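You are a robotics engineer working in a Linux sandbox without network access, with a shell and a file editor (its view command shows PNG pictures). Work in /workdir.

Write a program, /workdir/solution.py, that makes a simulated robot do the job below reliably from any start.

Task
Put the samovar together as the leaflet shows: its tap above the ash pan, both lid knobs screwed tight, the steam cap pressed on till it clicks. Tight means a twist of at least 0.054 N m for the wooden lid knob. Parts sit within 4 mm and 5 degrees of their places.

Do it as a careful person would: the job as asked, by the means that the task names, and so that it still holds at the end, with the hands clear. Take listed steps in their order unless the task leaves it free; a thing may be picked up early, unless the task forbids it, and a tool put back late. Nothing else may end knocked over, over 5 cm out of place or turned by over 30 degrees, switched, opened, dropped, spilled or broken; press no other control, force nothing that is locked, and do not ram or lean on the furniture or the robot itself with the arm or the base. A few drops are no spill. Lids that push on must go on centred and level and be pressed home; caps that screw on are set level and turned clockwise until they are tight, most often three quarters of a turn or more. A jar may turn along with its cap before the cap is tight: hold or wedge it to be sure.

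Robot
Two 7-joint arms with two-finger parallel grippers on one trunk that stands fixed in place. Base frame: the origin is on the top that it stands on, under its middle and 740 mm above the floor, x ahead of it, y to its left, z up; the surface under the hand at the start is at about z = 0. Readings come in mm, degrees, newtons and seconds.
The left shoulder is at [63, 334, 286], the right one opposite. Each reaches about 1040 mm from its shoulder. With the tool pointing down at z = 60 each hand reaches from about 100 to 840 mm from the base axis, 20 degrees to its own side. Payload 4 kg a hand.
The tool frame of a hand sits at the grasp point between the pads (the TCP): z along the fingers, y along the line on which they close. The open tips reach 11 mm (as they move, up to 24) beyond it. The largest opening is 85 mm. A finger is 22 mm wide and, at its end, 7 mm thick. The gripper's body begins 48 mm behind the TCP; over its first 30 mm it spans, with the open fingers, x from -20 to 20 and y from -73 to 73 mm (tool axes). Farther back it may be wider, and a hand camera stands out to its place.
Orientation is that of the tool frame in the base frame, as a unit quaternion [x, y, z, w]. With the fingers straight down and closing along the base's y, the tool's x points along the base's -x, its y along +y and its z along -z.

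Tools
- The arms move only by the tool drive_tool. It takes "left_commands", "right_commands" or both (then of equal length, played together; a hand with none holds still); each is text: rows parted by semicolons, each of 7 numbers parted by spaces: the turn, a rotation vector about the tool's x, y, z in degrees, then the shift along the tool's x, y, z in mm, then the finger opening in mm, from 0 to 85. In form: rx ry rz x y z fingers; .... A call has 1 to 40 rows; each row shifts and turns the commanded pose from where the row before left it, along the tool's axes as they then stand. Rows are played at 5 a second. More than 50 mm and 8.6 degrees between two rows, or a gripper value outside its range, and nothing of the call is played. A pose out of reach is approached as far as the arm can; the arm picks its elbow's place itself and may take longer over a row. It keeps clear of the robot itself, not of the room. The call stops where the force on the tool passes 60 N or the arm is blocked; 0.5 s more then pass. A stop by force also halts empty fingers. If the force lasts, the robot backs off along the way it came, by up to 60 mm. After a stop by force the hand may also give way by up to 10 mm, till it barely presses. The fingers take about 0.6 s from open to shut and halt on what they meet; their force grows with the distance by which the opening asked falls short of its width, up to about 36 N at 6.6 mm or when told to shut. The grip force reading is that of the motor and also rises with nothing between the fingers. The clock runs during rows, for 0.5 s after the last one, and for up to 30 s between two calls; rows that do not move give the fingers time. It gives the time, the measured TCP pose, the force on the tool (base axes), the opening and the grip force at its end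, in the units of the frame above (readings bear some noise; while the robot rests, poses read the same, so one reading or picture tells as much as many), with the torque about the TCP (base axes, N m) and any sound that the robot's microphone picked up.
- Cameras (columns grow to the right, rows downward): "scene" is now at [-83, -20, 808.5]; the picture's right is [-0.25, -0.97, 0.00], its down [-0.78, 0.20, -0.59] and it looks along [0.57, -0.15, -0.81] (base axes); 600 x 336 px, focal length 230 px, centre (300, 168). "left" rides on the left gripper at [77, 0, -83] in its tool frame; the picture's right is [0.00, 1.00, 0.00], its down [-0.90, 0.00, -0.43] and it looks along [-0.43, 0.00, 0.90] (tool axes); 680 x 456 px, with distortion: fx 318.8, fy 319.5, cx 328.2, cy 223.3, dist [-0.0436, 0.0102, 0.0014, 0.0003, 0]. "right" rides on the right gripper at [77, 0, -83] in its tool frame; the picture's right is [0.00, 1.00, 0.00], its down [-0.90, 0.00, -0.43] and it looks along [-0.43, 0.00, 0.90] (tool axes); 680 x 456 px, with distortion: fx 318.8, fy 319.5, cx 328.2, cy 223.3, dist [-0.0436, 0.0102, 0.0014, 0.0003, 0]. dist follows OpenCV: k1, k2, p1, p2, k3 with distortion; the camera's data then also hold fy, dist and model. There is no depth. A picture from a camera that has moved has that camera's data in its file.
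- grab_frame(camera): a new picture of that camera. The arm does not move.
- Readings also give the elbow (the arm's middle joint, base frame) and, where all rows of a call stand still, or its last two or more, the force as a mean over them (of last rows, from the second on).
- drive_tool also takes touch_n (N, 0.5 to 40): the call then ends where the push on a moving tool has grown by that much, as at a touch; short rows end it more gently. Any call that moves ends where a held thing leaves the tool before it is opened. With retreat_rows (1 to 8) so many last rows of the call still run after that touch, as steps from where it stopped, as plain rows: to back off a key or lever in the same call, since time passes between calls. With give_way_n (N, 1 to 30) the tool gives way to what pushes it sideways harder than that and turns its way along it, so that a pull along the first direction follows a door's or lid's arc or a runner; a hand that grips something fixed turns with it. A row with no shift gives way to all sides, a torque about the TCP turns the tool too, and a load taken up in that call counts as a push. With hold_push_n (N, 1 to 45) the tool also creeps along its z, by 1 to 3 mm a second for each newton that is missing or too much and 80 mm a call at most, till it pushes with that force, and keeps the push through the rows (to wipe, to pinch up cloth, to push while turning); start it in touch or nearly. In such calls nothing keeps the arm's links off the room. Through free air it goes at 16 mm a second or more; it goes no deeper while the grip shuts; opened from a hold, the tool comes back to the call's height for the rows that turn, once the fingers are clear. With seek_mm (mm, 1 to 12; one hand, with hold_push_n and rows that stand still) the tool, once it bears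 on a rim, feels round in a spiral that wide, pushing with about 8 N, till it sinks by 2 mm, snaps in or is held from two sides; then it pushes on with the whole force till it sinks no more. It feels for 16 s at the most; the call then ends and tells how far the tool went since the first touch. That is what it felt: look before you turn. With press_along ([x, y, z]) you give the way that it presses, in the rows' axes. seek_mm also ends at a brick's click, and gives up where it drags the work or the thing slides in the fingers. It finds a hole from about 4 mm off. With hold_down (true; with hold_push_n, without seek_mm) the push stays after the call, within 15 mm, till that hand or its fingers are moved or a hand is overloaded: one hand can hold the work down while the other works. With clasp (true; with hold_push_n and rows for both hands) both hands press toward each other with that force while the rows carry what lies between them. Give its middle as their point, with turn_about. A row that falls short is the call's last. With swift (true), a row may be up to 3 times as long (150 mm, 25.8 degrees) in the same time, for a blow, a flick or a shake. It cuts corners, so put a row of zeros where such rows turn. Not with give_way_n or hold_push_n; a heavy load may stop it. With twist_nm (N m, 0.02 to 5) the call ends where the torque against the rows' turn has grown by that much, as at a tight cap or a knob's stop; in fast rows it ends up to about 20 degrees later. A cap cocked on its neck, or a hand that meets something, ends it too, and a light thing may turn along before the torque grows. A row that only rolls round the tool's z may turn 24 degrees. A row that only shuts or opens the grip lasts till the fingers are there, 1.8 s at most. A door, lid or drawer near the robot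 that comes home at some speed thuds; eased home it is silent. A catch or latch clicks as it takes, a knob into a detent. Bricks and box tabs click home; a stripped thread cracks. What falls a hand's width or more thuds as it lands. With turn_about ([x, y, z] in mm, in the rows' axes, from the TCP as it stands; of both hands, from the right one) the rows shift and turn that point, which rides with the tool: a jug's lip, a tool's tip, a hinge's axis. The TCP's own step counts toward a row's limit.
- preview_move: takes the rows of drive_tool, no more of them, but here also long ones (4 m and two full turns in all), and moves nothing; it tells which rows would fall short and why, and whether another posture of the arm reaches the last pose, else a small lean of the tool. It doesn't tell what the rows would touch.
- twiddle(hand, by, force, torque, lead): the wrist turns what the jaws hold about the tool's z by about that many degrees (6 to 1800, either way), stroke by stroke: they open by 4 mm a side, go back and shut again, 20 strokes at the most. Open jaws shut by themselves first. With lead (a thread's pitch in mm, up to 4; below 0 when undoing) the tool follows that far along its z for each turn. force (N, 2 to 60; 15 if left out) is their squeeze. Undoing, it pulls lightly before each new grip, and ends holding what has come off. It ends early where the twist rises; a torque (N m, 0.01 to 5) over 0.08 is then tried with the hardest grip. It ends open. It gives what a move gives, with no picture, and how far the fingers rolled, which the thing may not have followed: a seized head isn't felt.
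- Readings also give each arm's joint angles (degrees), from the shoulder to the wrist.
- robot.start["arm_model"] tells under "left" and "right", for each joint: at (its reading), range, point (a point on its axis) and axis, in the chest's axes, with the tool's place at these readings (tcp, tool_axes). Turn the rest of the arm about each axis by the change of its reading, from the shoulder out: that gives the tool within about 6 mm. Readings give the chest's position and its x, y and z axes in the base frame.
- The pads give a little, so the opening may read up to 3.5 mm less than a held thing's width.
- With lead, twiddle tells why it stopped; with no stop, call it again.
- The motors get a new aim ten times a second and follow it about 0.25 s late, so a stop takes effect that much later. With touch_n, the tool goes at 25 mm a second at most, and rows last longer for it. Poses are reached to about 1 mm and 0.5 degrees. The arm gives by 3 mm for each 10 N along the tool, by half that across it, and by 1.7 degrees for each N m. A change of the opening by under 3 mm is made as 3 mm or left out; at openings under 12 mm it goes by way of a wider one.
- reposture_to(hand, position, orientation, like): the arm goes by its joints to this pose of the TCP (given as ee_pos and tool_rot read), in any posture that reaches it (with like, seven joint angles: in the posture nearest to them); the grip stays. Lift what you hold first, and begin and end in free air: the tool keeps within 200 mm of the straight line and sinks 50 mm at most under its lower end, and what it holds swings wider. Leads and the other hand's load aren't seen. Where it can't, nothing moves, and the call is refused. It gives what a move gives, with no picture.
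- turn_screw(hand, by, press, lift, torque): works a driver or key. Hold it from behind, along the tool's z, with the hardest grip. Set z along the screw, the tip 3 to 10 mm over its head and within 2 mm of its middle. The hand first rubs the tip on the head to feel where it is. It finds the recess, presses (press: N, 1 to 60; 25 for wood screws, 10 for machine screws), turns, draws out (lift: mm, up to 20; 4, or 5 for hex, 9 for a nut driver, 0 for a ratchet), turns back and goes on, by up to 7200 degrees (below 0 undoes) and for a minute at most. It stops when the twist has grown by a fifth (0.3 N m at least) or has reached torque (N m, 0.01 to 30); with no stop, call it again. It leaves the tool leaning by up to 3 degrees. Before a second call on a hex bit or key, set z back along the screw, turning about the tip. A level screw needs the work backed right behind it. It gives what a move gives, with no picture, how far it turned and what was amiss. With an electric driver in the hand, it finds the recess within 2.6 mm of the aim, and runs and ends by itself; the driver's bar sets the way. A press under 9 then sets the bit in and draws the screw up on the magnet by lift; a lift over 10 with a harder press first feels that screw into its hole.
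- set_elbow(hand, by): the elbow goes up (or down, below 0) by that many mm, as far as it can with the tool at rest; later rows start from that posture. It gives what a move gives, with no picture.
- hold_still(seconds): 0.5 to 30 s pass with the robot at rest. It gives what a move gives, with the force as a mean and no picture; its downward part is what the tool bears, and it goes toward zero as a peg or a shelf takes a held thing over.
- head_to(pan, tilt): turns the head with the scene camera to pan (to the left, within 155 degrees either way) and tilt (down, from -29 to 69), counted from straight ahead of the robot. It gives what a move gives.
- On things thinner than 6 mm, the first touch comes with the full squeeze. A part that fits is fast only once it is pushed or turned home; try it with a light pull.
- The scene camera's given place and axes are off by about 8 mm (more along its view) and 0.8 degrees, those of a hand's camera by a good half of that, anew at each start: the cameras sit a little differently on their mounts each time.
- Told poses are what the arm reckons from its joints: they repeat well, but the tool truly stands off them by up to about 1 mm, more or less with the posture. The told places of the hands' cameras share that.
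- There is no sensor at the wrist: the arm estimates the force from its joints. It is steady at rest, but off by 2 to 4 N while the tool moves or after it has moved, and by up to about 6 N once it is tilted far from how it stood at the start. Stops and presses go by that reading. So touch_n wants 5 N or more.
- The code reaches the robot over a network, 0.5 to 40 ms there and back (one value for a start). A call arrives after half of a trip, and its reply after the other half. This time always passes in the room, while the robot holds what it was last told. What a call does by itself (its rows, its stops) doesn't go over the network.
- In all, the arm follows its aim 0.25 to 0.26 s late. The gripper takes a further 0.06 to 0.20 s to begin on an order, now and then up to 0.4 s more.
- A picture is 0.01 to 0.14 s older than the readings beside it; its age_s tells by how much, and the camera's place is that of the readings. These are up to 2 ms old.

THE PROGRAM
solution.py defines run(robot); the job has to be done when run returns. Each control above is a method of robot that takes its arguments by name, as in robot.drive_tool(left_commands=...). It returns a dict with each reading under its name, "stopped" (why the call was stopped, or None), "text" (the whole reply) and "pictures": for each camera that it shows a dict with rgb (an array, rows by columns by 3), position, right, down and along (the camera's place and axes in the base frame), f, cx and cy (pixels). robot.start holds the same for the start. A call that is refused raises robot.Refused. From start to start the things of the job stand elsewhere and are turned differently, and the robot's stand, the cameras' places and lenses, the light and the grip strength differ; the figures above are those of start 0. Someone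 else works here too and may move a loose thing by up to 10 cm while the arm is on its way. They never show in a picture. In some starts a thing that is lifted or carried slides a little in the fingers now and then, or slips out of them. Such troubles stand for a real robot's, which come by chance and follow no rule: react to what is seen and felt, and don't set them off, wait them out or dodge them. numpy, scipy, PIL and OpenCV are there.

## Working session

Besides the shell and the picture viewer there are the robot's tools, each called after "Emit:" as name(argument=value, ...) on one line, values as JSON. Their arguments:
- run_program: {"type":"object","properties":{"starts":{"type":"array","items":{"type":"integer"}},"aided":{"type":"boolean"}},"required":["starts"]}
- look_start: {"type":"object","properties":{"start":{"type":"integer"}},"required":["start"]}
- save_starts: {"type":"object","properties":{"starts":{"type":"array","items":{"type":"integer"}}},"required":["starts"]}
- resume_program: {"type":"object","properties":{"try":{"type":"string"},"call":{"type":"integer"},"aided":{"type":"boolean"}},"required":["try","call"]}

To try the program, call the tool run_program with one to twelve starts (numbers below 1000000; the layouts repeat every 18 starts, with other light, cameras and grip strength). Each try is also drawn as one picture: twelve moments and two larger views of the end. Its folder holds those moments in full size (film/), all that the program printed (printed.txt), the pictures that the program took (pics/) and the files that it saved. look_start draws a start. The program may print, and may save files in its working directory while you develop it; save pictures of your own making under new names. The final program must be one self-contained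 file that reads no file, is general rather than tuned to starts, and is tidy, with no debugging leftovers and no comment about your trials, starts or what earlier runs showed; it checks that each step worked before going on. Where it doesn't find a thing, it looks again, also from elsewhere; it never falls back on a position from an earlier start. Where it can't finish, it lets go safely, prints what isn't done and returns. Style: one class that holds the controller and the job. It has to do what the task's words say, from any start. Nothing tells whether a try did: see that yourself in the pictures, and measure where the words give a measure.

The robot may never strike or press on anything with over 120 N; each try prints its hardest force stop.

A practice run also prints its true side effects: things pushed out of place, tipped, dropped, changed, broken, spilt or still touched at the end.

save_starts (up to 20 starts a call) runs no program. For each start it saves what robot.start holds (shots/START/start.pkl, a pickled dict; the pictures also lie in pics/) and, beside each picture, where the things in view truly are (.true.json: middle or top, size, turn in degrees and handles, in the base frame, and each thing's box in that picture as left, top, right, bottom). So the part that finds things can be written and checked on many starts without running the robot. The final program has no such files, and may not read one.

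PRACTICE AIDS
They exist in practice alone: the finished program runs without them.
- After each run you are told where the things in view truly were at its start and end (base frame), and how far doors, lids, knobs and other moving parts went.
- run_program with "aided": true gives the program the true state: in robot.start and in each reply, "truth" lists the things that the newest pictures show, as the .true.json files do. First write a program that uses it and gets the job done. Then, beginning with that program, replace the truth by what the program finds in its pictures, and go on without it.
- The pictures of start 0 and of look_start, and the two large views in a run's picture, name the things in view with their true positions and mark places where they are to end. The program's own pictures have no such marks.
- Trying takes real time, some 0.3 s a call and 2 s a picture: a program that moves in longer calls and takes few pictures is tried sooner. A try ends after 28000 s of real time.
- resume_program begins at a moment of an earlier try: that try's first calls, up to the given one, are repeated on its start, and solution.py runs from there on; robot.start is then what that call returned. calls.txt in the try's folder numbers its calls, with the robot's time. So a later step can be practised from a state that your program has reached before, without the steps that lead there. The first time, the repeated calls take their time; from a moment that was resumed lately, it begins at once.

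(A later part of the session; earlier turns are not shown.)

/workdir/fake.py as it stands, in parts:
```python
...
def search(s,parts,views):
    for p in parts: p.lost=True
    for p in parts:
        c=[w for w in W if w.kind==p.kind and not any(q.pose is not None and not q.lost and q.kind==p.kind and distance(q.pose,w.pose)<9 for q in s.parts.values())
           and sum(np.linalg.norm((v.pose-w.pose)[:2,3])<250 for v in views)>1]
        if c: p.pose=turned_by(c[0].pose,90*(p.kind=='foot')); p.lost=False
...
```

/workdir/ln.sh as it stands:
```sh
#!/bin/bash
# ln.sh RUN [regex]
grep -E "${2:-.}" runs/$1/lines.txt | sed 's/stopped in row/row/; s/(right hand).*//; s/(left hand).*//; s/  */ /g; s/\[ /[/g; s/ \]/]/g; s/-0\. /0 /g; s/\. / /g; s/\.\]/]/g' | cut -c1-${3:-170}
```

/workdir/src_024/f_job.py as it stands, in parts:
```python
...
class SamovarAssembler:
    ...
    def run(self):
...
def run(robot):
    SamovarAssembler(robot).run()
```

```bash
cd /workdir; cat dev.py; ./ln.sh 025_start141 . 170 | tail -40
```

```text
# ================================================================ practice only
import pickle, base64, time
ATTEMPTS = 5
np.set_printoptions(precision=1, suppress=True, linewidth=200)
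TRUE = {'samovar foot': 'foot', 'fire grate': 'grate', 'samovar boiler': 'boiler', 'flue pipe': 'flue pipe', 'boiler lid': 'lid',
        'teapot crown': 'crown', 'porcelain teapot': 'teapot', 'tea strainer': 'strainer', 'teapot lid': 'teapot lid', 'ash pan': 'ash pan',
        'tap plug': 'tap plug', 'wooden lid knob': 'knob', 'steam cap': 'steam cap', 'samovar leaflet': 'leaflet'}
OFFSET = {'boiler': (0, -27.7), 'teapot': (-0.3, 0)}
def true_pose(t):
    kind = TRUE[t['name']]
    return upright([*t['centre'][:2], t['foot_top_z'][0]], t['yaw']) @ frame([*-np.array(OFFSET.get(kind, (0, 0))), 0])
class Spy:
    def __init__(s, robot, n=0): s.r, s.n, s.start, s.Refused, s.truth, s.log = robot, n, robot.start, robot.Refused, [], []; s.wall = {}; s.cpu = []; s.c0 = time.process_time(); s.owner = None
    def __getattr__(s, k):
        def call(**kw):
            s.n += 1; t0 = time.time(); s.cpu.append(time.process_time() - s.c0)
            try: r = getattr(s.r, k)(**kw)
            except s.Refused as e:
                s.n -= 1; s.owner.say('REFUSED', k, str(e)[:150]); raise
            s.wall[k] = s.wall.get(k, 0) + time.time() - t0; s.c0 = time.process_time()
            if r.get('truth'): s.truth = r['truth']
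            s.log.append('%d %s %s -> %s' % (s.n, k, str(kw)[:260], r['text'][:1600] if k != 'grab_frame' else ''))
            heard = re.findall(r'heard:.*', r['text'])
            if heard or k == 'twiddle' and r['stopped'] or k == 'reposture_to' and r['stopped']: s.owner.say('EVENT', k, heard, str(r['stopped'])[:70], re.findall(r'rolled: \S+', r['text']))
            return r
        return call
class Dev(SamovarAssembler):
    loud = False
    def __init__(s, robot):
        super().__init__(Spy(robot)); s.robot.owner = s; s.shots = []; s.lines = []; s.ctx = ''
    def say(s, *a):
        line = ' '.join(str(x) for x in (s.robot.n, *a)); s.lines.append(line)
        if s.loud: print(line)
    def err(s, part, pose):
        ts = [t for t in s.robot.truth if TRUE.get(t['name']) == part.kind]
        if not ts: return ''
        t = min(ts, key=lambda t: np.linalg.norm(true_pose(t)[:3, 3] - pose[:3, 3]))
        if t['tilt'] > 6 or tilt_of(pose) > 6: return 'cerr %s t%d/%.0f' % (carry(pose, (part.body.rows[:, :3].min(0) + part.body.rows[:, :3].max(0)) / 2) - t['centre'], t['tilt'], tilt_of(pose))
        return 'err %s %s t%d' % ((pose - true_pose(t))[:3, 3], '' if part.kind not in ('foot', 'ash pan', 'boiler', 'lid', 'tap plug', 'teapot') else '%.1f' % wrap(yaw_of(pose) - t['yaw']), t['tilt'])
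    def measure(s, part, views, leeway, reach):
        import sys
        found = super().measure(part, views, leeway, reach)
        if not found.sure and found.seen and s.robot.truth:
            ts = [true_pose(t) for t in s.robot.truth if TRUE.get(t['name']) == part.kind and t['tilt'] < 4]
            if any(distance(t, found.pose) < 3 for t in ts) and sys._getframe(1).f_code.co_name != 'confirm': s.say('FALSE ALARM')
        s.say(sys._getframe(1).f_code.co_name, part.name, '%.2f/%d' % (found.score, found.seen), (found.pose - part.pose)[:3, 3], 'y%.1f t%.1f' % (wrap(yaw_of(found.pose) - yaw_of(part.pose)), tilt_of(found.pose)), s.err(part, found.pose))
        return found
    def see_load(s, view):
        before = s.held.shown; found = super().see_load(view); h = s.held; c = inverse(view.tool @ h.grip.pinch) @ found.pose @ inverse(before) @ h.grip.pinch
        s.say(' load', h.part.name, '%.2f/%.2f/%d' % (found.score, h.score, found.seen), 'w%.1f' % s.state[h.hand + '_width'], c[:3, 3], turn_of(c), 'ADOPT' * (h.shown is not before), s.err(h.part, h.part.pose), 'stop' * bool(s.state['stopped']), 'lag', ((s.aim[h.hand] - view.tool) @ h.pose)[:3, 3])
        return found
    def examine(s, part):
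        r0 = rest_at(part.kind, part.pose).tilt; best = super().examine(part)
        s.say('examine', part.name, 'was', r0, 'now', rest_at(part.kind, best.pose).tilt, '%.2f/%d' % (best.score, best.seen), 'tilt %.0f' % tilt_of(best.pose), 'floor %.1f' % carry(best.pose, part.body.rows[:, :3])[:, 2].min(), 'lost' * part.lost, s.err(part, best.pose))
        return best
    def set_down(s, spot):
        part = s.held.part; hand = s.held.hand; super().set_down(spot); s.look(hand); s.say(' down', part.name, 'tilt %.0f' % tilt_of(spot), s.err(part, spot))
    def take(s, plan):
        step = plan.step
        s.say('PLAN', step.name, 't%.0f' % s.state['time_s'], plan.hand, 'gc', plan.grip.cost, 'turn', plan.turn, 'spin', plan.spin, 'cost %.1f' % plan.cost)
        super().take(plan); h = s.held
        s.say(' grip', 'w%.1f' % h.width, 'F', s.state[h.hand + '_grip_force'], '%.2f' % h.score, (h.pose - inverse(h.grip.pose))[:3, 3], s.err(h.part, s.tool(h.hand) @ h.pose))
    def insert(s, step, spin):
        n = len(s.shots); h = s.held; seat = s.seat_of(step, spin); s.say(' lag', ((s.aim[h.hand] - s.tool(h.hand)) @ h.pose)[:3, 3]); r = super().insert(step, spin)
        s.say(' in', s.held.part.name, 'pecks', (len(s.shots) - n) // 2, (s.held.part.pose - seat)[:3, 3], 'F', s.state[s.held.hand + '_ft_force']); return r
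    def search(s, parts, views):
        super().search(parts, views)
        s.say('search', len(views), 't%.0f' % s.state['time_s'], 'missing', [p.name for p in parts if p.lost], [(p.name, p.pose[:3, 3].round().tolist()) for p in parts if not p.lost and len(parts) < 4])
    def survey(s):
        super().survey(); s.say('mounts', {h: m.change.round(1).tolist() for h, m in s.mounts.items()}, 'leaflet', len(s.leaflet))
    def find_front(s):
        super().find_front(); s.say('front', s.foot.pose[:3, 3], '%.1f' % yaw_of(s.foot.pose), s.err(s.foot, s.foot.pose))
    def persist(s, name, action):
        def logged():
            try: action()
            except Setback as e:
                s.say('SETBACK', name, e); raise
            finally: s.dump()
        s.mark(); super().persist(name, logged)
    def twists(s):
        T = {TRUE.get(t['name']): t['yaw'] for t in s.robot.truth}
        return ' '.join('%s %.1f/%s' % (st.name, s.twist(st, s.parts[st.name].pose), '%.0f' % wrap(T[st.kind] - T['foot'], 360 / len(st.alike)) if st.kind in T and 'foot' in T else '?') for st in STEPS if st.kind in ('boiler', 'tap plug', 'lid', 'teapot') and s.parts[st.name].seated)
    def review(s):
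        super().review(); s.say('REVIEW t%.0f' % s.state['time_s'], s.twists())
    def turn_back(s, step):
        s.say('TURN', step.name, '%.1f' % s.twist(step, s.parts[step.name].pose)); r = super().turn_back(step); s.say(' turned', r); return r
    def screw_tight(s, hand):
        n = s.robot.n; super().screw_tight(hand); s.say(' screwed', (s.robot.n - n - 1) // 2, 'strokes')
    def look(s, hand):
        n = s.robot.n + 1
        s.shots.append(dict(n=n, hand=hand, tool=s.tool(hand), w=s.state[hand + '_width'], mount=s.mounts[hand].change.copy(),
                            poses={k: None if p.lost else p.pose for k, p in s.parts.items()}, seated=[k for k, p in s.parts.items() if p.seated], joined=[k for k, p in s.parts.items() if p.joined], held=s.held and s.held.part.name, inhand=s.held and s.held.pose))
        try: v = super().look(hand)
        finally: s.shots[-1]['truth'] = s.robot.truth
        s.last = v; v.n = n
        return v
    def mark(s):
        pickle.dump(dict(n=s.robot.n, aim=s.aim, opening=s.opening, mounts={h: vars(m) for h, m in s.mounts.items()}, leaflet=s.leaflet.astype(np.float32), front=s.front_known,
                         parts={k: {a: b for a, b in vars(p).items() if a not in ('body', 'marks')} for k, p in s.parts.items()}, undone=s.undone), open('state%03d.pkl' % s.robot.n, 'wb'))
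    def restore(s):
        d = pickle.loads(base64.b64decode(STATE)); s.robot.n = d['n']; s.opening = d['opening']; s.leaflet = d['leaflet']; s.front_known = d['front']; s.started = True
        for h, m in d['mounts'].items(): vars(s.mounts[h]).update(m)
        for k, p in d['parts'].items(): vars(s.parts[k]).update(p)
        s.state = s.robot.r.start; s.aim = d['aim']; s.undone = d['undone']
        for st in STEPS:
            if s.parts[st.name].joined: s.join(st)
    def dump(s):
        pickle.dump(s.shots, open('shots.pkl', 'wb')); open('log.txt', 'w').write('\n'.join(s.robot.log)); open('lines.txt', 'w').write('\n'.join(s.lines))
def run(robot):
    d = Dev(robot)
    try:
        if STATE: d.restore()
        experiment(d)
    except Exception:
        import traceback; print(re.sub(r"\n    .*", "", traceback.format_exc())[-900:])
    finally:
        d.say('end t%.0f' % d.state['time_s'], 'wall', {k: round(v) for k, v in d.robot.wall.items()}, 'cpu', round(sum(d.robot.cpu)), 'MB', __import__('resource').getrusage(0).ru_maxrss // 1024); d.dump()
44 search 16 t68 missing [] []
44 search 16 t68 missing [] []
44 mounts {'right': [-2.2, 4.7, 0.4, -0.1, -0.1, 0.1], 'left': [3.5, -1.8, -0.0, 0.3, -0.1, -0.3]} leaflet 1316
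48 find_front foot 0.62/578 [-0.3 0 -0.1] y0.0 t0.0 err [0.4 -0.5 -0.1] -0.0 t0
48 front [505.4 -216.5 -0.1] 91.0 err [0.4 -0.5 -0.1] -0.0 t0
48 PLAN boiler t104 right gc 0.0 turn 0 spin 0 cost 9.0
51 take boiler 0.63/639 [-0.7 0.3 -0.1] y-0.2 t0.0 err [0.3 0.4 -0.1] -0.4 t0
55 grip w4.1 F 28.0 0.63 [0.3 0.3 -0.7] err [1.1 -0.7 -0.1] -0.1 t0
60 load boiler 0.63/0.63/445 w4.1 [0.1 -0.1 -0.1] [0.3 0 -0.1] err [-0.1 -0.3 1.3] -0.1 t1 lag [-0.1 -0.4 0.3]
62 load boiler 0.57/0.63/434 w4.1 [0.1 0 -0] [0.2 0 -0.1] err [-0.3 -0.1 2.1] -0.1 t1 lag [-0.6 -0.9 0.5]
62 bring foot 0.67/649 [-0.2 -0.3 -0] y-0.3 t0.0 err [0.2 -0.8 -0.1] -0.3 t0
63 lag [-0.8 -0.7 0.8]
64 load boiler 0.60/0.63/430 w4.1 [0.1 -0.1 -0] [0.2 0.1 -0.1] err [0.8 0.4 1.5] -0.1 t0 lag [-0.8 -0.7 0.8]
67 load boiler 0.63/0.63/438 w4.1 [0.1 -0.1 -0] [0.2 0.1 -0.1] err [-0.3 -1.1 0.3] -0.0 t0 stop lag [0.4 0.1 -0.5]
67 in boiler pecks 1 [-1.2 -0.8 0] F [-0.9, 0.6, -2.4]
71 confirm boiler 0.63/646 [0.1 0.4 -0.5] y-0.0 t0.2 err [0 0.1 -0.2] -0.0 t0
71 PLAN flue pipe t134 right gc 0.0 turn 90 spin 60 cost 8.8
74 take flue pipe 0.75/209 [-0.5 0.5 -0.1] y0.2 t0.0 err [-0.1 0.6 -0.1] t0
78 grip w42.1 F 30.3 0.74 [1 0.1 0] err [0.2 0 -0.1] t0
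81 EVENT reposture_to ['heard: thud'] stopped 
82 SETBACK flue pipe it slipped out of the fingers
92 search 4 t166 missing ['flue pipe'] []
101 search 8 t181 missing ['flue pipe'] []
110 search 12 t196 missing [] [('flue pipe', [501.0, -317.0, 27.0])]
119 examine flue pipe was 92 now 92 0.62/260 tilt 94 floor 4.5 cerr [0.7 -0.9 1] t94/94
119 end t218 wall {'drive_tool': 450, 'reposture_to': 201, 'grab_frame': 69} cpu 52 MB 281
```

```bash
cd /workdir && cat src/c_vision.py src/c_wsearch.py
```

```text
# ---------------------------------------------------------------- pictures

# How freely a pose is fitted, in mm along and degrees about x, y and z.
MOUNT_LEEWAY = np.array([4, 4, 5, 0.6, 0.6, 0.6])
STANDING = np.array([5, 5, 1, 0, 0, 5])
ON_ITS_LEVEL = np.array([5, 5, 0.3, 0, 0, 5])
ASKEW = np.array([4, 4, 3, 8, 8, 5])
SEATED = np.array([3, 3, 1, 1.5, 1.5, 4])
LOOSELY_SEATED = np.array([3, 3, 3, 4.5, 4.5, 4])
SLIDING = np.array([0.5, 0.3, 2, 1, 3, 0.7])
FINE = (2, 1.5, 1, 1, 0.8)
FIXED_POINT = 128


def make_view(picture, mount=np.eye(4)):
    """A picture with its lens, its camera's pose and its smoothed colours, with more contrast in the dark."""
    told = np.eye(4)
    u, _, vt = np.linalg.svd(np.array([picture['right'], picture['down'], picture['along']]).T)
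    told[:3, :3], told[:3, 3] = u @ vt, picture['position']
    rgb = np.ascontiguousarray(picture['rgb'])
    lab = cv2.cvtColor(cv2.GaussianBlur(rgb.astype(np.float32) / 255, (0, 0), 0.8), cv2.COLOR_RGB2Lab)
    dark = np.exp(-lab[..., :1] / 20)
    lab = np.dstack([lab[..., :1] + 30 * (1 - dark), lab[..., 1:] * (1.5 + 2.25 * dark)]) * FIXED_POINT
    return Record(rgb=rgb, lab=lab.astype(np.int16), told=told, pose=told @ mount, screens=[], free=None,
                  focal=np.array([picture['f'], picture.get('fy', picture['f'])]),
                  centre=np.array([picture['cx'], picture['cy']]), size=np.array(rgb.shape[1::-1]),
                  dist=np.array(picture.get('dist', np.zeros(5)), float))


def project(view, points):
    local = (points - view.pose[:3, 3]) @ view.pose[:3, :3]
    depth = np.maximum(local[..., 2], 1e-3)
    x, y = np.clip(local[..., 0] / depth, -2, 2), np.clip(local[..., 1] / depth, -2, 2)
    k1, k2, p1, p2, _ = view.dist
    r2 = x * x + y * y
    grow = 1 + r2 * (k1 + k2 * r2)
    bent = [x * grow + 2 * p1 * x * y + p2 * (r2 + 2 * x * x), y * grow + 2 * p2 * x * y + p1 * (r2 + 2 * y * y)]
    return np.stack(bent, -1) * view.focal + view.centre


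def in_picture(view, pixels, margin=4):
    return ((pixels > margin) & (pixels < view.size - 1 - margin)).all(-1)


def sample(image, pixels):
    grid = pixels.astype(np.float32).reshape(len(pixels), -1, 2)
    values = cv2.remap(image, grid, None, cv2.INTER_LINEAR, borderMode=cv2.BORDER_REPLICATE)
    return values.reshape(pixels.shape[:-1] + image.shape[2:]) / np.float32(FIXED_POINT)


def shown_edges(view, body, pose, others=()):
    """Indices and weights of the body's edge samples that the view shows, about 3 pixels apart."""
    rows, eye = body.rows, view.pose[:3, 3]
    sight = carry(inverse(pose), eye) - rows[:, :3]
    first, second = (sight * rows[:, 6:9]).sum(1) > 0, (sight * rows[:, 9:12]).sum(1) > 0
    weight = np.where(first != second, 1.0, rows[:, 12] * first) * ~body.seam
    index = np.flatnonzero(weight)
    pixels = project(view, carry(pose, rows[index, :3]))
    index = index[in_picture(view, pixels)]
    clear = carry(pose, rows[index, :3] + 1.3 * unit(rows[index, 6:9] + rows[index, 9:12]))
    for other, place in [*view.screens, (body, pose), *others]:
        if len(index):
            keep = ~blocked(other, place, clear, eye)
            index, clear = index[keep], clear[keep]
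    index = index[np.argsort(-weight[index], kind='stable')]
    cells = (project(view, carry(pose, rows[index, :3])) // 2.5).astype(int) @ [1, 1000]
    index = index[np.unique(cells, return_index=True)[1]]
    return index, weight[index]


def edge_pixels(view, rows, pose):
    """Edge samples as points in the room, as pixels, and as normals in the picture."""
    turn = np.swapaxes(pose[..., :3, :3], -1, -2)
    points = rows[:, :3] @ turn + pose[..., None, :3, 3]
    pixels = project(view, points)
    tangent = unit(project(view, points + 0.1 * rows[:, 3:6] @ turn) - pixels)
    return points, pixels, tangent[..., ::-1] * [1, -1]


def edge_strength(view, pixels, normals):
    """How strongly the picture changes across, rather than along, the given edges."""
    across, along = (np.linalg.norm(sample(view.lab, pixels + way) - sample(view.lab, pixels - way), axis=-1) / 2
                     for way in (normals, normals[..., ::-1] * [1, -1]))
    return np.maximum(across - along, 0)


def match_edges(view, pixels, normals, scale):
    """For each edge sample, the offset along its normal to the likeliest edge in the picture, and its worth."""
    offsets = np.arange(-np.ceil(2.5 * scale + 1), np.ceil(2.5 * scale + 1) + 0.1, 0.5)
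    strength = edge_strength(view, pixels[:, None] + offsets[:, None] * normals[:, None], normals[:, None])
    left, middle, right = strength[:, :-2], strength[:, 1:-1], strength[:, 2:]
    worth = middle ** 2 / (middle ** 2 + 9) * ((middle >= left) & (middle > right))
    best = (worth * middle ** 0.3 * np.exp(-0.5 * (offsets[1:-1] / (1.3 * scale)) ** 2)).argmax(1)
    at = np.arange(len(best)), best
    fine = 0.25 * (left[at] - right[at]) / np.minimum(left[at] - 2 * middle[at] + right[at], -1e-6)
    return offsets[1:-1][best] + np.clip(fine, -0.25, 0.25), worth[at]


def sweep_edges(view, pixels, normals, weight, reach):
    """Like match_edges, but for the one shift of all samples together that puts most of them on edges."""
    line = np.linspace(-reach, reach, 25)
    shifts, stride = np.stack(np.meshgrid(line, line), -1).reshape(-1, 2), len(pixels) // 120 + 1
    strength = edge_strength(view, pixels[::stride] + shifts[:, None], normals[::stride])
    scores = strength / (strength + 5) @ weight[::stride] / weight[::stride].sum()
    return normals @ shifts[scores.argmax()], np.full(len(pixels), scores.max() - np.median(scores))


def pixel_slopes(view, points, normals):
    """How far each point's pixel moves along its normal for a millimetre along each base axis."""
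    pixels = project(view, points)
    return np.stack([((project(view, points + step) - pixels) * normals).sum(1) for step in np.eye(3) * 0.1], 1) * 10


def track(body, pose, leeway, pivot=None):
    """A body whose pose may be fitted; the leeway is in mm and degrees along and about the pivot's axes."""
    return Record(body=body, first=pose, pose=pose, leeway=np.maximum(leeway, 1e-3), change=np.zeros(6),
                  pivot=frame(pose[:3, 3]) if pivot is None else pivot, score=0.0, seen=0.0)


def fit(tracks, views, others=(), scales=(4, 3, 2, 1.5, 1, 1, 0.8), mount=None):
    """Move the tracks, and the camera's mount if one is given, until their edges lie on those in the views."""
    count = 6 * len(tracks) + 6
    stiffness = np.concatenate([t.leeway for t in tracks] + [MOUNT_LEEWAY if mount else np.full(6, 1e-3)]) ** -2.0
    shown = {}
    for turn, scale in enumerate(scales):
        change = np.concatenate([t.change for t in tracks] + [mount.change if mount else np.zeros(6)])
        normal, pull = np.diag(stiffness), -stiffness * change
        for number, thing in enumerate(tracks):
            slots = np.r_[6 * number:6 * number + 6, count - 6:count]
            around = [*others, *[(t.body, t.pose) for t in tracks if t is not thing]]
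            found = thing.seen = 0.0
            for place, view in enumerate(views):
                if turn % 3 == 0:
                    shown[number, place] = shown_edges(view, thing.body, thing.pose, around)
                index, weight = shown[number, place]
                if len(index) < 8:
                    continue
                points, pixels, normals = edge_pixels(view, thing.body.rows[index], thing.pose)
                if scale > 3:
                    offsets, worth = sweep_edges(view, pixels, normals, weight, scale)
                else:
                    offsets, worth = match_edges(view, pixels, normals, scale)
                slopes = pixel_slopes(view, points, normals)
                rates = np.c_[rates_about(thing.pivot, points, slopes), -rates_about(view.pose, points, slopes)]
                found += (weight * worth * np.exp(-0.5 * (offsets / 1.2) ** 2)).sum()
                thing.seen += weight.sum()
                doubt = 1 + (offsets / scale) ** 2 if scale <= 3 else 1 + 4 * np.mean(offsets ** 2) / scale ** 2
                weight = weight * worth / (doubt ** 2 * min(scale, 1.5) ** 2 * (2 + weight.sum() / 100))
                normal[np.ix_(slots, slots)] += rates.T @ (rates * weight[:, None])
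                pull[slots] += rates.T @ (weight * offsets)
            thing.score = found / max(thing.seen, 8)
        change = (change + np.linalg.solve(normal, pull)).reshape(-1, 6)
        for thing, own in zip(tracks, change):
            thing.change = own
            thing.pose = thing.pivot @ frame(own[:3], own[3:]) @ inverse(thing.pivot) @ thing.first
        if mount:
            mount.change = change[-1]
            for view in views:
                view.pose = view.told @ frame(mount.change[:3], mount.change[3:])
    return tracks[0]


def rates_about(pivot, points, slopes):
    """How far the pixels move for a shift along, and a turn about, each of the pivot's axes."""
    turning = np.radians(np.cross(points - pivot[:3, 3], slopes))
    return np.c_[slopes @ pivot[:3, :3], turning @ pivot[:3, :3]]


def likeliest(views, body, pose, spans, others=(), pivot=None):
    """The pose that puts most of the body's edges on edges in the views; spans give (reach, step) for each freedom."""
    lines = [step * np.arange(-(reach // step), reach // step + 1) for reach, step in
             (spans.get(freedom, (0, 1)) for freedom in ('x', 'y', 'z', 'roll', 'pitch', 'yaw'))]
    changes = np.stack(np.meshgrid(*lines), -1).reshape(-1, 6)
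    moves, pivot = np.tile(np.eye(4), (len(changes), 1, 1)), frame(pose[:3, 3]) if pivot is None else pivot
    moves[:, :3, 3], moves[:, :3, :3] = changes[:, :3], Rotation.from_rotvec(changes[:, 3:], degrees=True).as_matrix()
    poses, total = pivot @ moves @ inverse(pivot) @ pose, -1e-6 * np.abs(changes).sum(1)
    for view in views:
        index, weight = shown_edges(view, body, pose, others)
        if len(index) >= 8:
            stride = len(index) // 150 + 1
            strength = edge_strength(view, *edge_pixels(view, body.rows[index[::stride]], poses)[1:])
            total += strength ** 2 / (strength ** 2 + 9) @ weight[::stride] * stride
    return poses[total.argmax()]


def facing(views, kind, pose):
    """The pose turned so that a round part's marks lie where the views show them."""
    return likeliest(views, marks_of(kind), pose, dict(yaw=(180, 1.5)), pivot=pose) if marks_of(kind) else pose


def recess_contrast(view, foot):
    """How much darker the foot's front looks just within the jambs than on them; None if the view does not show it."""
    patches = carry(foot, np.stack(np.meshgrid([-0.7, 0, 0.7], [-42], [32, 35, 38, 41]), -1).reshape(-1, 3)
                    + np.array([-34.5, -27.8, 27.8, 34.5])[:, None, None] * [1, 0, 0])
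    eye, pixels = view.pose[:3, 3], project(view, patches)
    if (unit(patches[2, 4] - eye) @ foot[:3, 1] < 0.35 or not in_picture(view, pixels).all()
            or any(blocked(*screen, patches[:, 4], eye).any() for screen in view.screens)):
        return None
    light = np.log(sample(view.rgb, pixels).mean((1, 2)) * FIXED_POINT + 12)
    return min(light[0] - light[1], light[3] - light[2])


# ---------------------------------------------------------------- searching the table

LEAFLET_HEIGHT = 280
YAWS = {'foot': range(0, 90, 5), 'ash pan': range(0, 360, 10), 'boiler': range(0, 360, 8), 'teapot': range(0, 360, 8),
        'tap plug': range(0, 180, 20)}


@lru_cache(maxsize=None)
def outline_of(kind, rest):
    """Samples of the level edges that a part shows from above, as rows of point and tangent."""
    body, pose = body_of(kind), resting(kind, rest)
    above = make_view(dict(rgb=np.zeros((400, 400, 3), np.uint8), right=(1, 0, 0), down=(0, -1, 0), along=(0, 0, -1),
                           position=(0, 0, 900), f=900, cx=200, cy=200))
    index, weight = shown_edges(above, body, pose)
    rows = placed(body.rows[np.sort(index[weight == 1])], None, pose).rows
    rows = rows[np.abs(rows[:, 5]) < 0.5, :6]
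    return rows[np.unique(np.linspace(0, len(rows) - 1, 70).astype(int))]


def free_pixels(view):
    """A mask of the pixels that the robot's hand leaves free."""
    mask = np.full(view.size[::-1], FIXED_POINT, np.uint8)
    for body, pose in view.screens:
        points = carry(pose, body.skin[::3])
        for pixel in project(view, points[carry(inverse(view.pose), points)[:, 2] > 25]):
            cv2.circle(mask, (int(pixel[0]), int(pixel[1])), 13, 0, -1)
    return mask


def area_under(views):
    """The lowest and highest corner of the part of the table that the views look down on."""
    eyes = np.array([view.pose[:2, 3] for view in views])
    return np.array([eyes.min(0) - 330, eyes.max(0) + 330])


def level_edges(views, area, height):
    """A level plane in 2 mm cells: how well (in per cent) the views show an edge there in each of 8 directions."""
    count = ((area[1] - area[0]) // 2).astype(int)
    sums = np.zeros((3, *count[::-1]), np.float32)
    for view in views:
        below = view.pose[:2, 3] - area[0]
        low, high = (np.clip((below + side * 330) // 2, 0, count).astype(int) for side in (-1, 1))
        if (high - low).min() < 3:
            continue
        lines = [area[0, i] + 2.0 * np.arange(low[i], high[i]) for i in (0, 1)]
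        grid = np.stack(np.meshgrid(*lines, [height]), -1)[:, :, 0].astype(np.float32)
        pixels = project(view, grid)
        nearness = np.maximum(1 - ((grid[..., :2] - area[0] - below) ** 2).sum(-1) / 330 ** 2, 0)
        weight = sample(view.free, pixels) * in_picture(view, pixels) * nearness
        lab = sample(view.lab, pixels)
        dx, dy = cv2.Sobel(lab, -1, 1, 0, scale=1 / 8), cv2.Sobel(lab, -1, 0, 1, scale=1 / 8)
        xx, xy, yy = (np.einsum('ijk,ijk->ij', a, b) for a, b in ((dx, dx), (dx, dy), (dy, dy)))
        sums[:, low[1]:high[1], low[0]:high[0]] += [(yy - xx) * weight / (xx + yy + 30),
                                                    -2 * xy * weight / (xx + yy + 30), weight]
    even, odd = sums[:2] / (sums[2] + 0.6)
    return [(100 * np.maximum(np.cos(angle) * even + np.sin(angle) * odd, -0.3)).astype(np.int8)
            for angle in np.arange(8, dtype=np.float32) * np.pi / 4]


def outline_map(level, kind, floor, rest=STANDS):
    """For each cell, how well the kind's outline matches the levels when it rests there, and at which yaw."""
    outline = outline_of(kind, rest)
    heights = np.round((outline[:, 2] + floor) / 4) * 4
    depth, width = level(heights[0])[0].shape
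    best, best_yaw = np.zeros((2, depth, width), np.int16)
    rim = 64
    for yaw in YAWS.get(kind, [0]) if rest == STANDS else range(0, 360, min(10, int(310 / np.ptp(outline[:, 0])))):
        rows = carry(upright((0, 0, 0), yaw), outline.reshape(-1, 2, 3))
        places = np.round(rows[:, 0, :2] / 2).astype(int) + rim
        ways = np.round(np.arctan2(rows[:, 1, 1], rows[:, 1, 0]) * 8 / np.pi).astype(int) % 8
        match = np.zeros((depth, width), np.int16)
        for (x, y), way, height in zip(places, ways, heights):
            match[rim:-rim, rim:-rim] += level(height)[way][y:y + depth - 2 * rim, x:x + width - 2 * rim]
        best_yaw[match > best] = yaw
        best = np.maximum(best, match)
    return best / np.float32(100 * len(heights)), best_yaw


def peaks(score, yaw, area, floor, count):
    """Upright poses at the highest peaks of a map."""
    score = score.copy()
    for _ in range(count):
        row, column = np.unravel_index(score.argmax(), score.shape)
        yield upright((*(area[0] + 2 * np.array([column, row])), floor), yaw[row, column]), score[row, column]
        cv2.circle(score, (int(column), int(row)), 9, -1, -1)


def settle(views, kind, rest, spot, others):
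    """Fit a part to the views that rests near a spot and on its level."""
    lying = resting(kind, rest)
    for scales in ((3, 2, 1.5), (1.5, 1, 1)):
        found = fit([track(body_of(kind), spot @ lying, ON_ITS_LEVEL, spot)], views, others, scales)
        moved_to = found.pose @ inverse(lying)
        spot = upright((*moved_to[:2, 3], spot[2, 3]), yaw_of(moved_to))
        found.pose, spot = spot @ lying, facing(views, kind, spot)
    return found


def middle_of(part):
    """The spot on which a part rests."""
    return (part.pose @ inverse(resting(part.kind, rest_at(part.kind, part.pose))))[:2, 3]


def misses_at(part, pose):
    """How often the part was vainly sought at a place."""
    return sum(np.linalg.norm(pose[:2, 3] - decoy) < 12 for decoy in part.decoys)


def rough_place(views, kind):
    """Where a large round part stands, from views whose camera may be off by a centimetre."""
    total, area, slack = 0, area_under(views), cv2.getStructuringElement(cv2.MORPH_ELLIPSE, (11, 11))
    for view in views:
        score, yaw = outline_map(lru_cache(maxsize=None)(partial(level_edges, [view], area)), kind, BOARD)
        total = total + cv2.GaussianBlur(cv2.dilate(score, slack), (0, 0), 2) ** 3
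    return next(peaks(total, yaw, area, BOARD, 1))[0]


def feature_points(views):
    """Points in the room at which printed or patterned marks show in two views."""
    finder, found = cv2.SIFT_create(1200), []
    for view in views:
        marks, looks = finder.detectAndCompute(view.rgb, view.free)
        if len(marks) > 1:
            lens = np.array([[view.focal[0], 0, view.centre[0]], [0, view.focal[1], view.centre[1]], [0, 0, 1]])
            flat = cv2.undistortPoints(cv2.KeyPoint_convert(marks)[:, None], lens, view.dist)[:, 0]
            found.append((view.pose[:3, 3], unit(np.c_[flat, np.ones(len(flat))] @ view.pose[:3, :3].T), looks))
    points = [np.zeros((0, 3))]
    for (eye, rays, looks), (other_eye, other_rays, other_looks) in combinations(found, 2):
        pairs = np.array([(a.queryIdx, a.trainIdx) for a, b in cv2.BFMatcher().knnMatch(looks, other_looks, 2)
                          if a.distance < 0.75 * b.distance], int).reshape(-1, 2)
        first, second = rays[pairs[:, 0]], other_rays[pairs[:, 1]]
        normal = np.cross(first, second)
        reach = (np.cross(other_eye - eye, second) * normal).sum(1) / np.maximum((normal ** 2).sum(1), 1e-9)
        sound = (np.abs(unit(normal) @ (other_eye - eye)) < 1.5) & (np.linalg.norm(normal, axis=1) > 0.08)
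        points.append((eye + reach[:, None] * first)[sound & (reach > 120)])
    return np.vstack(points)


def leaflet_face(views):
    """Points all over the standing leaflet's face: the steep plane that bears the most marks."""
    points = feature_points(views)
    points = thinned(points[(points[:, 2] > 25) & (points[:, 2] < LEAFLET_HEIGHT)], 6)
    if len(points) < 30:
        return np.zeros((0, 3))
    a, b, c = points[np.random.default_rng(0).integers(len(points), size=(3, 400))]
    normals = unit(np.cross(b - a, c - a))
    near = np.abs(((points - a[:, None]) * normals[:, None]).sum(2)) < 4
    steep = np.linalg.norm(normals[:, :2], axis=1) > 0.6
    points = points[near[(near.sum(1) * steep).argmax()]]
    middle = points.mean(0)
    normal = np.linalg.svd(points - middle, full_matrices=False)[2][2]
    across = unit(np.cross(UP, normal))
    slope = np.cross(normal, across)
    if len(points) < 30 or slope[2] < 0.6:
        return np.zeros((0, 3))
    left, right = np.percentile((points - middle) @ across, [2, 98])
    return np.array([middle + across * side + slope * (height - middle[2]) / slope[2]
                     for side in np.arange(left - 50, right + 60, 10) for height in range(0, LEAFLET_HEIGHT, 10)])
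```

View /workdir/runs/025_start141/film.png

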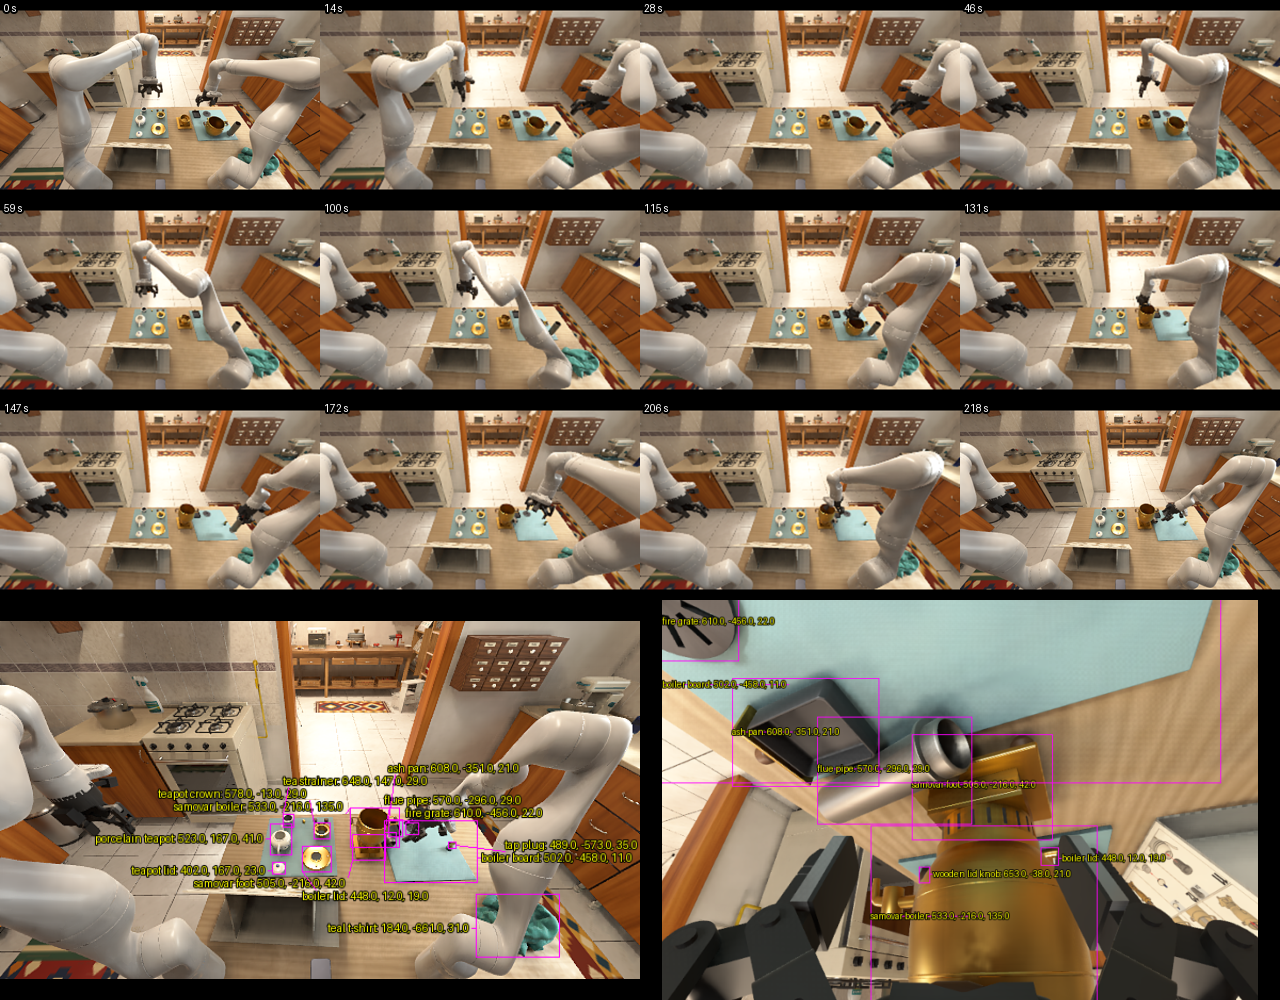

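```bash
cd /workdir && ls runs | sed 's/_start.*//' | sort | uniq -c | tail -12; grep -H "slipped out" runs/0{16,18,19,20,21,22,23,24,25}_start*/lines.txt | cut -c1-120; cat lg.py
```

```text
     12 014
     12 015
     12 016
     12 017
     12 018
      1 019
      1 020
      1 021
      1 022
      1 023
     12 024
     12 025
runs/016_start124/lines.txt:58 SETBACK ash pan it slipped out of the fingers
runs/016_start127/lines.txt:82 SETBACK ash pan it slipped out of the fingers
runs/016_start128/lines.txt:79 SETBACK grate it slipped out of the fingers
runs/016_start128/lines.txt:99 SETBACK grate it slipped out of the fingers
runs/016_start128/lines.txt:215 SETBACK lid it slipped out of the fingers
runs/016_start128/lines.txt:238 SETBACK lid it slipped out of the fingers
runs/016_start130/lines.txt:80 SETBACK grate it slipped out of the fingers
runs/016_start131/lines.txt:77 SETBACK ash pan it slipped out of the fingers
runs/018_start133/lines.txt:139 SETBACK boiler it slipped out of the fingers
runs/024_start154/lines.txt:592 SETBACK strainer it slipped out of the fingers
runs/024_start154/lines.txt:674 SETBACK strainer it slipped out of the fingers
runs/024_start155/lines.txt:83 SETBACK grate it slipped out of the fingers
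runs/024_start155/lines.txt:224 SETBACK lid it slipped out of the fingers
runs/024_start159/lines.txt:58 SETBACK ash pan it slipped out of the fingers
runs/024_start159/lines.txt:253 SETBACK ash pan it slipped out of the fingers
runs/025_start141/lines.txt:82 SETBACK flue pipe it slipped out of the fingers
"""lg.py RUN FROM TO : compact call log"""
import re,sys,numpy as np
np.set_printoptions(precision=1,suppress=True,linewidth=200)
txt=open(f'runs/{sys.argv[1]}/log.txt').read(); hand='right'
for m in re.finditer(r'^(\d+) (\w+) (\{.*?) -> (.*?)(?=^\d+ \w+ \{|\Z)',txt,re.S|re.M):
    n=int(m[1]); h=re.search(r"'(left|right)",m[3]); hand=h[1] if h else hand
    if not int(sys.argv[2])<=n<=int(sys.argv[3]) or m[2]=='grab_frame': continue
    g=lambda k:(re.search(hand+'_'+k+r': (.*)',m[4]) or [0,''])[1]
    rest=' '.join(l for l in m[4].split('\n') if l and not re.match(r'(left_|right_|time_s|chest|head)',l))
    a=re.search(r"position': (\[.*?\])",m[3]); a=np.array(eval(a[1])) if a else m[3][20:66] if m[2]=='drive_tool' else ''
    print(n,m[2][:5],a,(re.search(r'time_s: (\S+)',m[4]) or [0,''])[1],g('ee_pos'),'F',g('ft_force'),'T',g('wrist_torque'),'w',g('width'),rest[:200])
```

```bash
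cd /workdir && cat > sl.py <<'E'
import re,glob,subprocess,pickle,numpy as np
for f in sorted(glob.glob('runs/0[12]*_start*/log.txt')):
    txt=open(f).read(); run=f.split('/')[1]
    calls=list(re.finditer(r'^(\d+) (\w+) (\{.*?) -> (.*?)(?=^\d+ \w+ \{|\Z)',txt,re.S|re.M))
    if run.startswith(('017','025_start15')): continue
    for i,m in enumerate(calls):
        if 'left the tool' in m[4]:
            hand=re.search(r"'(left|right)",m[3])[1]
            g=lambda m,k:(re.search(hand+'_'+k+r': (.*)',m[4]) or [0,''])[1]
            t=lambda m:float(re.search(r'time_s: (\S+)',m[4])[1])
            j=i
            while j>0 and not (calls[j][2]=='drive_tool' and re.search(r"': '(-?0.000 ){6}0.000'",calls[j][3])): j-=1
            print(run,m[1],m[2][:5],'grip',g(calls[j],'ee_pos'),'w',g(calls[j],'width'),'lost at',g(m,'ee_pos'),'dt %.1f'%(t(m)-t(calls[j])),'calls',i-j,re.findall(r'heard:.*',m[4]))
E
python sl.py
```

```text
015_start109 68 drive grip [649.0, -345.7, 40.2] w 16.0 lost at [649.5, -345.8, 78.6] dt 2.0 calls 2 []
015_start109 102 repos grip [607.5, -319.0, 81.3] w 16.0 lost at [575.1, -207.5, 93.9] dt 31.6 calls 13 []
016_start124 57 repos grip [658.1, -353.9, 37.7] w 16.0 lost at [671.0, -214.7, 79.2] dt 3.9 calls 3 []
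016_start128 78 repos grip [613.1, -462.5, 43.0] w 13.6 lost at [568.6, -374.7, 112.3] dt 3.6 calls 3 []
016_start128 98 repos grip [585.4, -406.0, 42.5] w 13.6 lost at [568.0, -220.6, 133.3] dt 3.7 calls 3 []
016_start128 214 repos grip [443.2, 15.1, 42.7] w 49.9 lost at [442.8, -34.9, 232.7] dt 4.4 calls 3 ['heard: thud']
016_start128 237 repos grip [449.9, -29.6, 42.5] w 49.9 lost at [451.3, -31.0, 159.0] dt 4.0 calls 3 []
016_start130 79 repos grip [614.5, -466.4, 43.3] w 13.7 lost at [596.2, -397.4, 104.0] dt 3.5 calls 3 []
016_start131 76 drive grip [372.9, -151.6, 37.7] w 15.7 lost at [372.8, -151.6, 78.8] dt 2.2 calls 2 []
018_start133 138 drive grip [418.3, -192.7, 190.8] w 4.0 lost at [417.6, -191.9, 241.2] dt 2.6 calls 2 []
024_start154 591 repos grip [609.5, 201.7, 60.2] w 53.5 lost at [624.0, -13.9, 293.1] dt 5.2 calls 3 ['heard: thud']
024_start154 673 repos grip [432.6, -425.8, 60.8] w 52.5 lost at [485.4, -379.0, 407.8] dt 7.0 calls 4 ['heard: thud']
024_start155 82 repos grip [612.5, -457.0, 40.0] w 14.0 lost at [618.8, -458.3, 141.5] dt 3.5 calls 3 []
024_start155 222 drive grip [434.6, 14.2, 42.9] w 50.0 lost at [435.0, 14.7, 88.4] dt 1.6 calls 2 []
024_start159 57 repos grip [651.4, -350.3, 38.0] w 16.0 lost at [652.0, -351.2, 199.7] dt 4.0 calls 3 []
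024_start159 251 drive grip [642.7, -302.4, 135.8] w 16.0 lost at [632.1, -217.7, 46.7] dt 118.9 calls 65 []
025_start141 81 repos grip [392.3, -571.5, 154.9] w 42.1 lost at [470.4, -322.9, 407.3] dt 6.1 calls 4 ['heard: thud']
```

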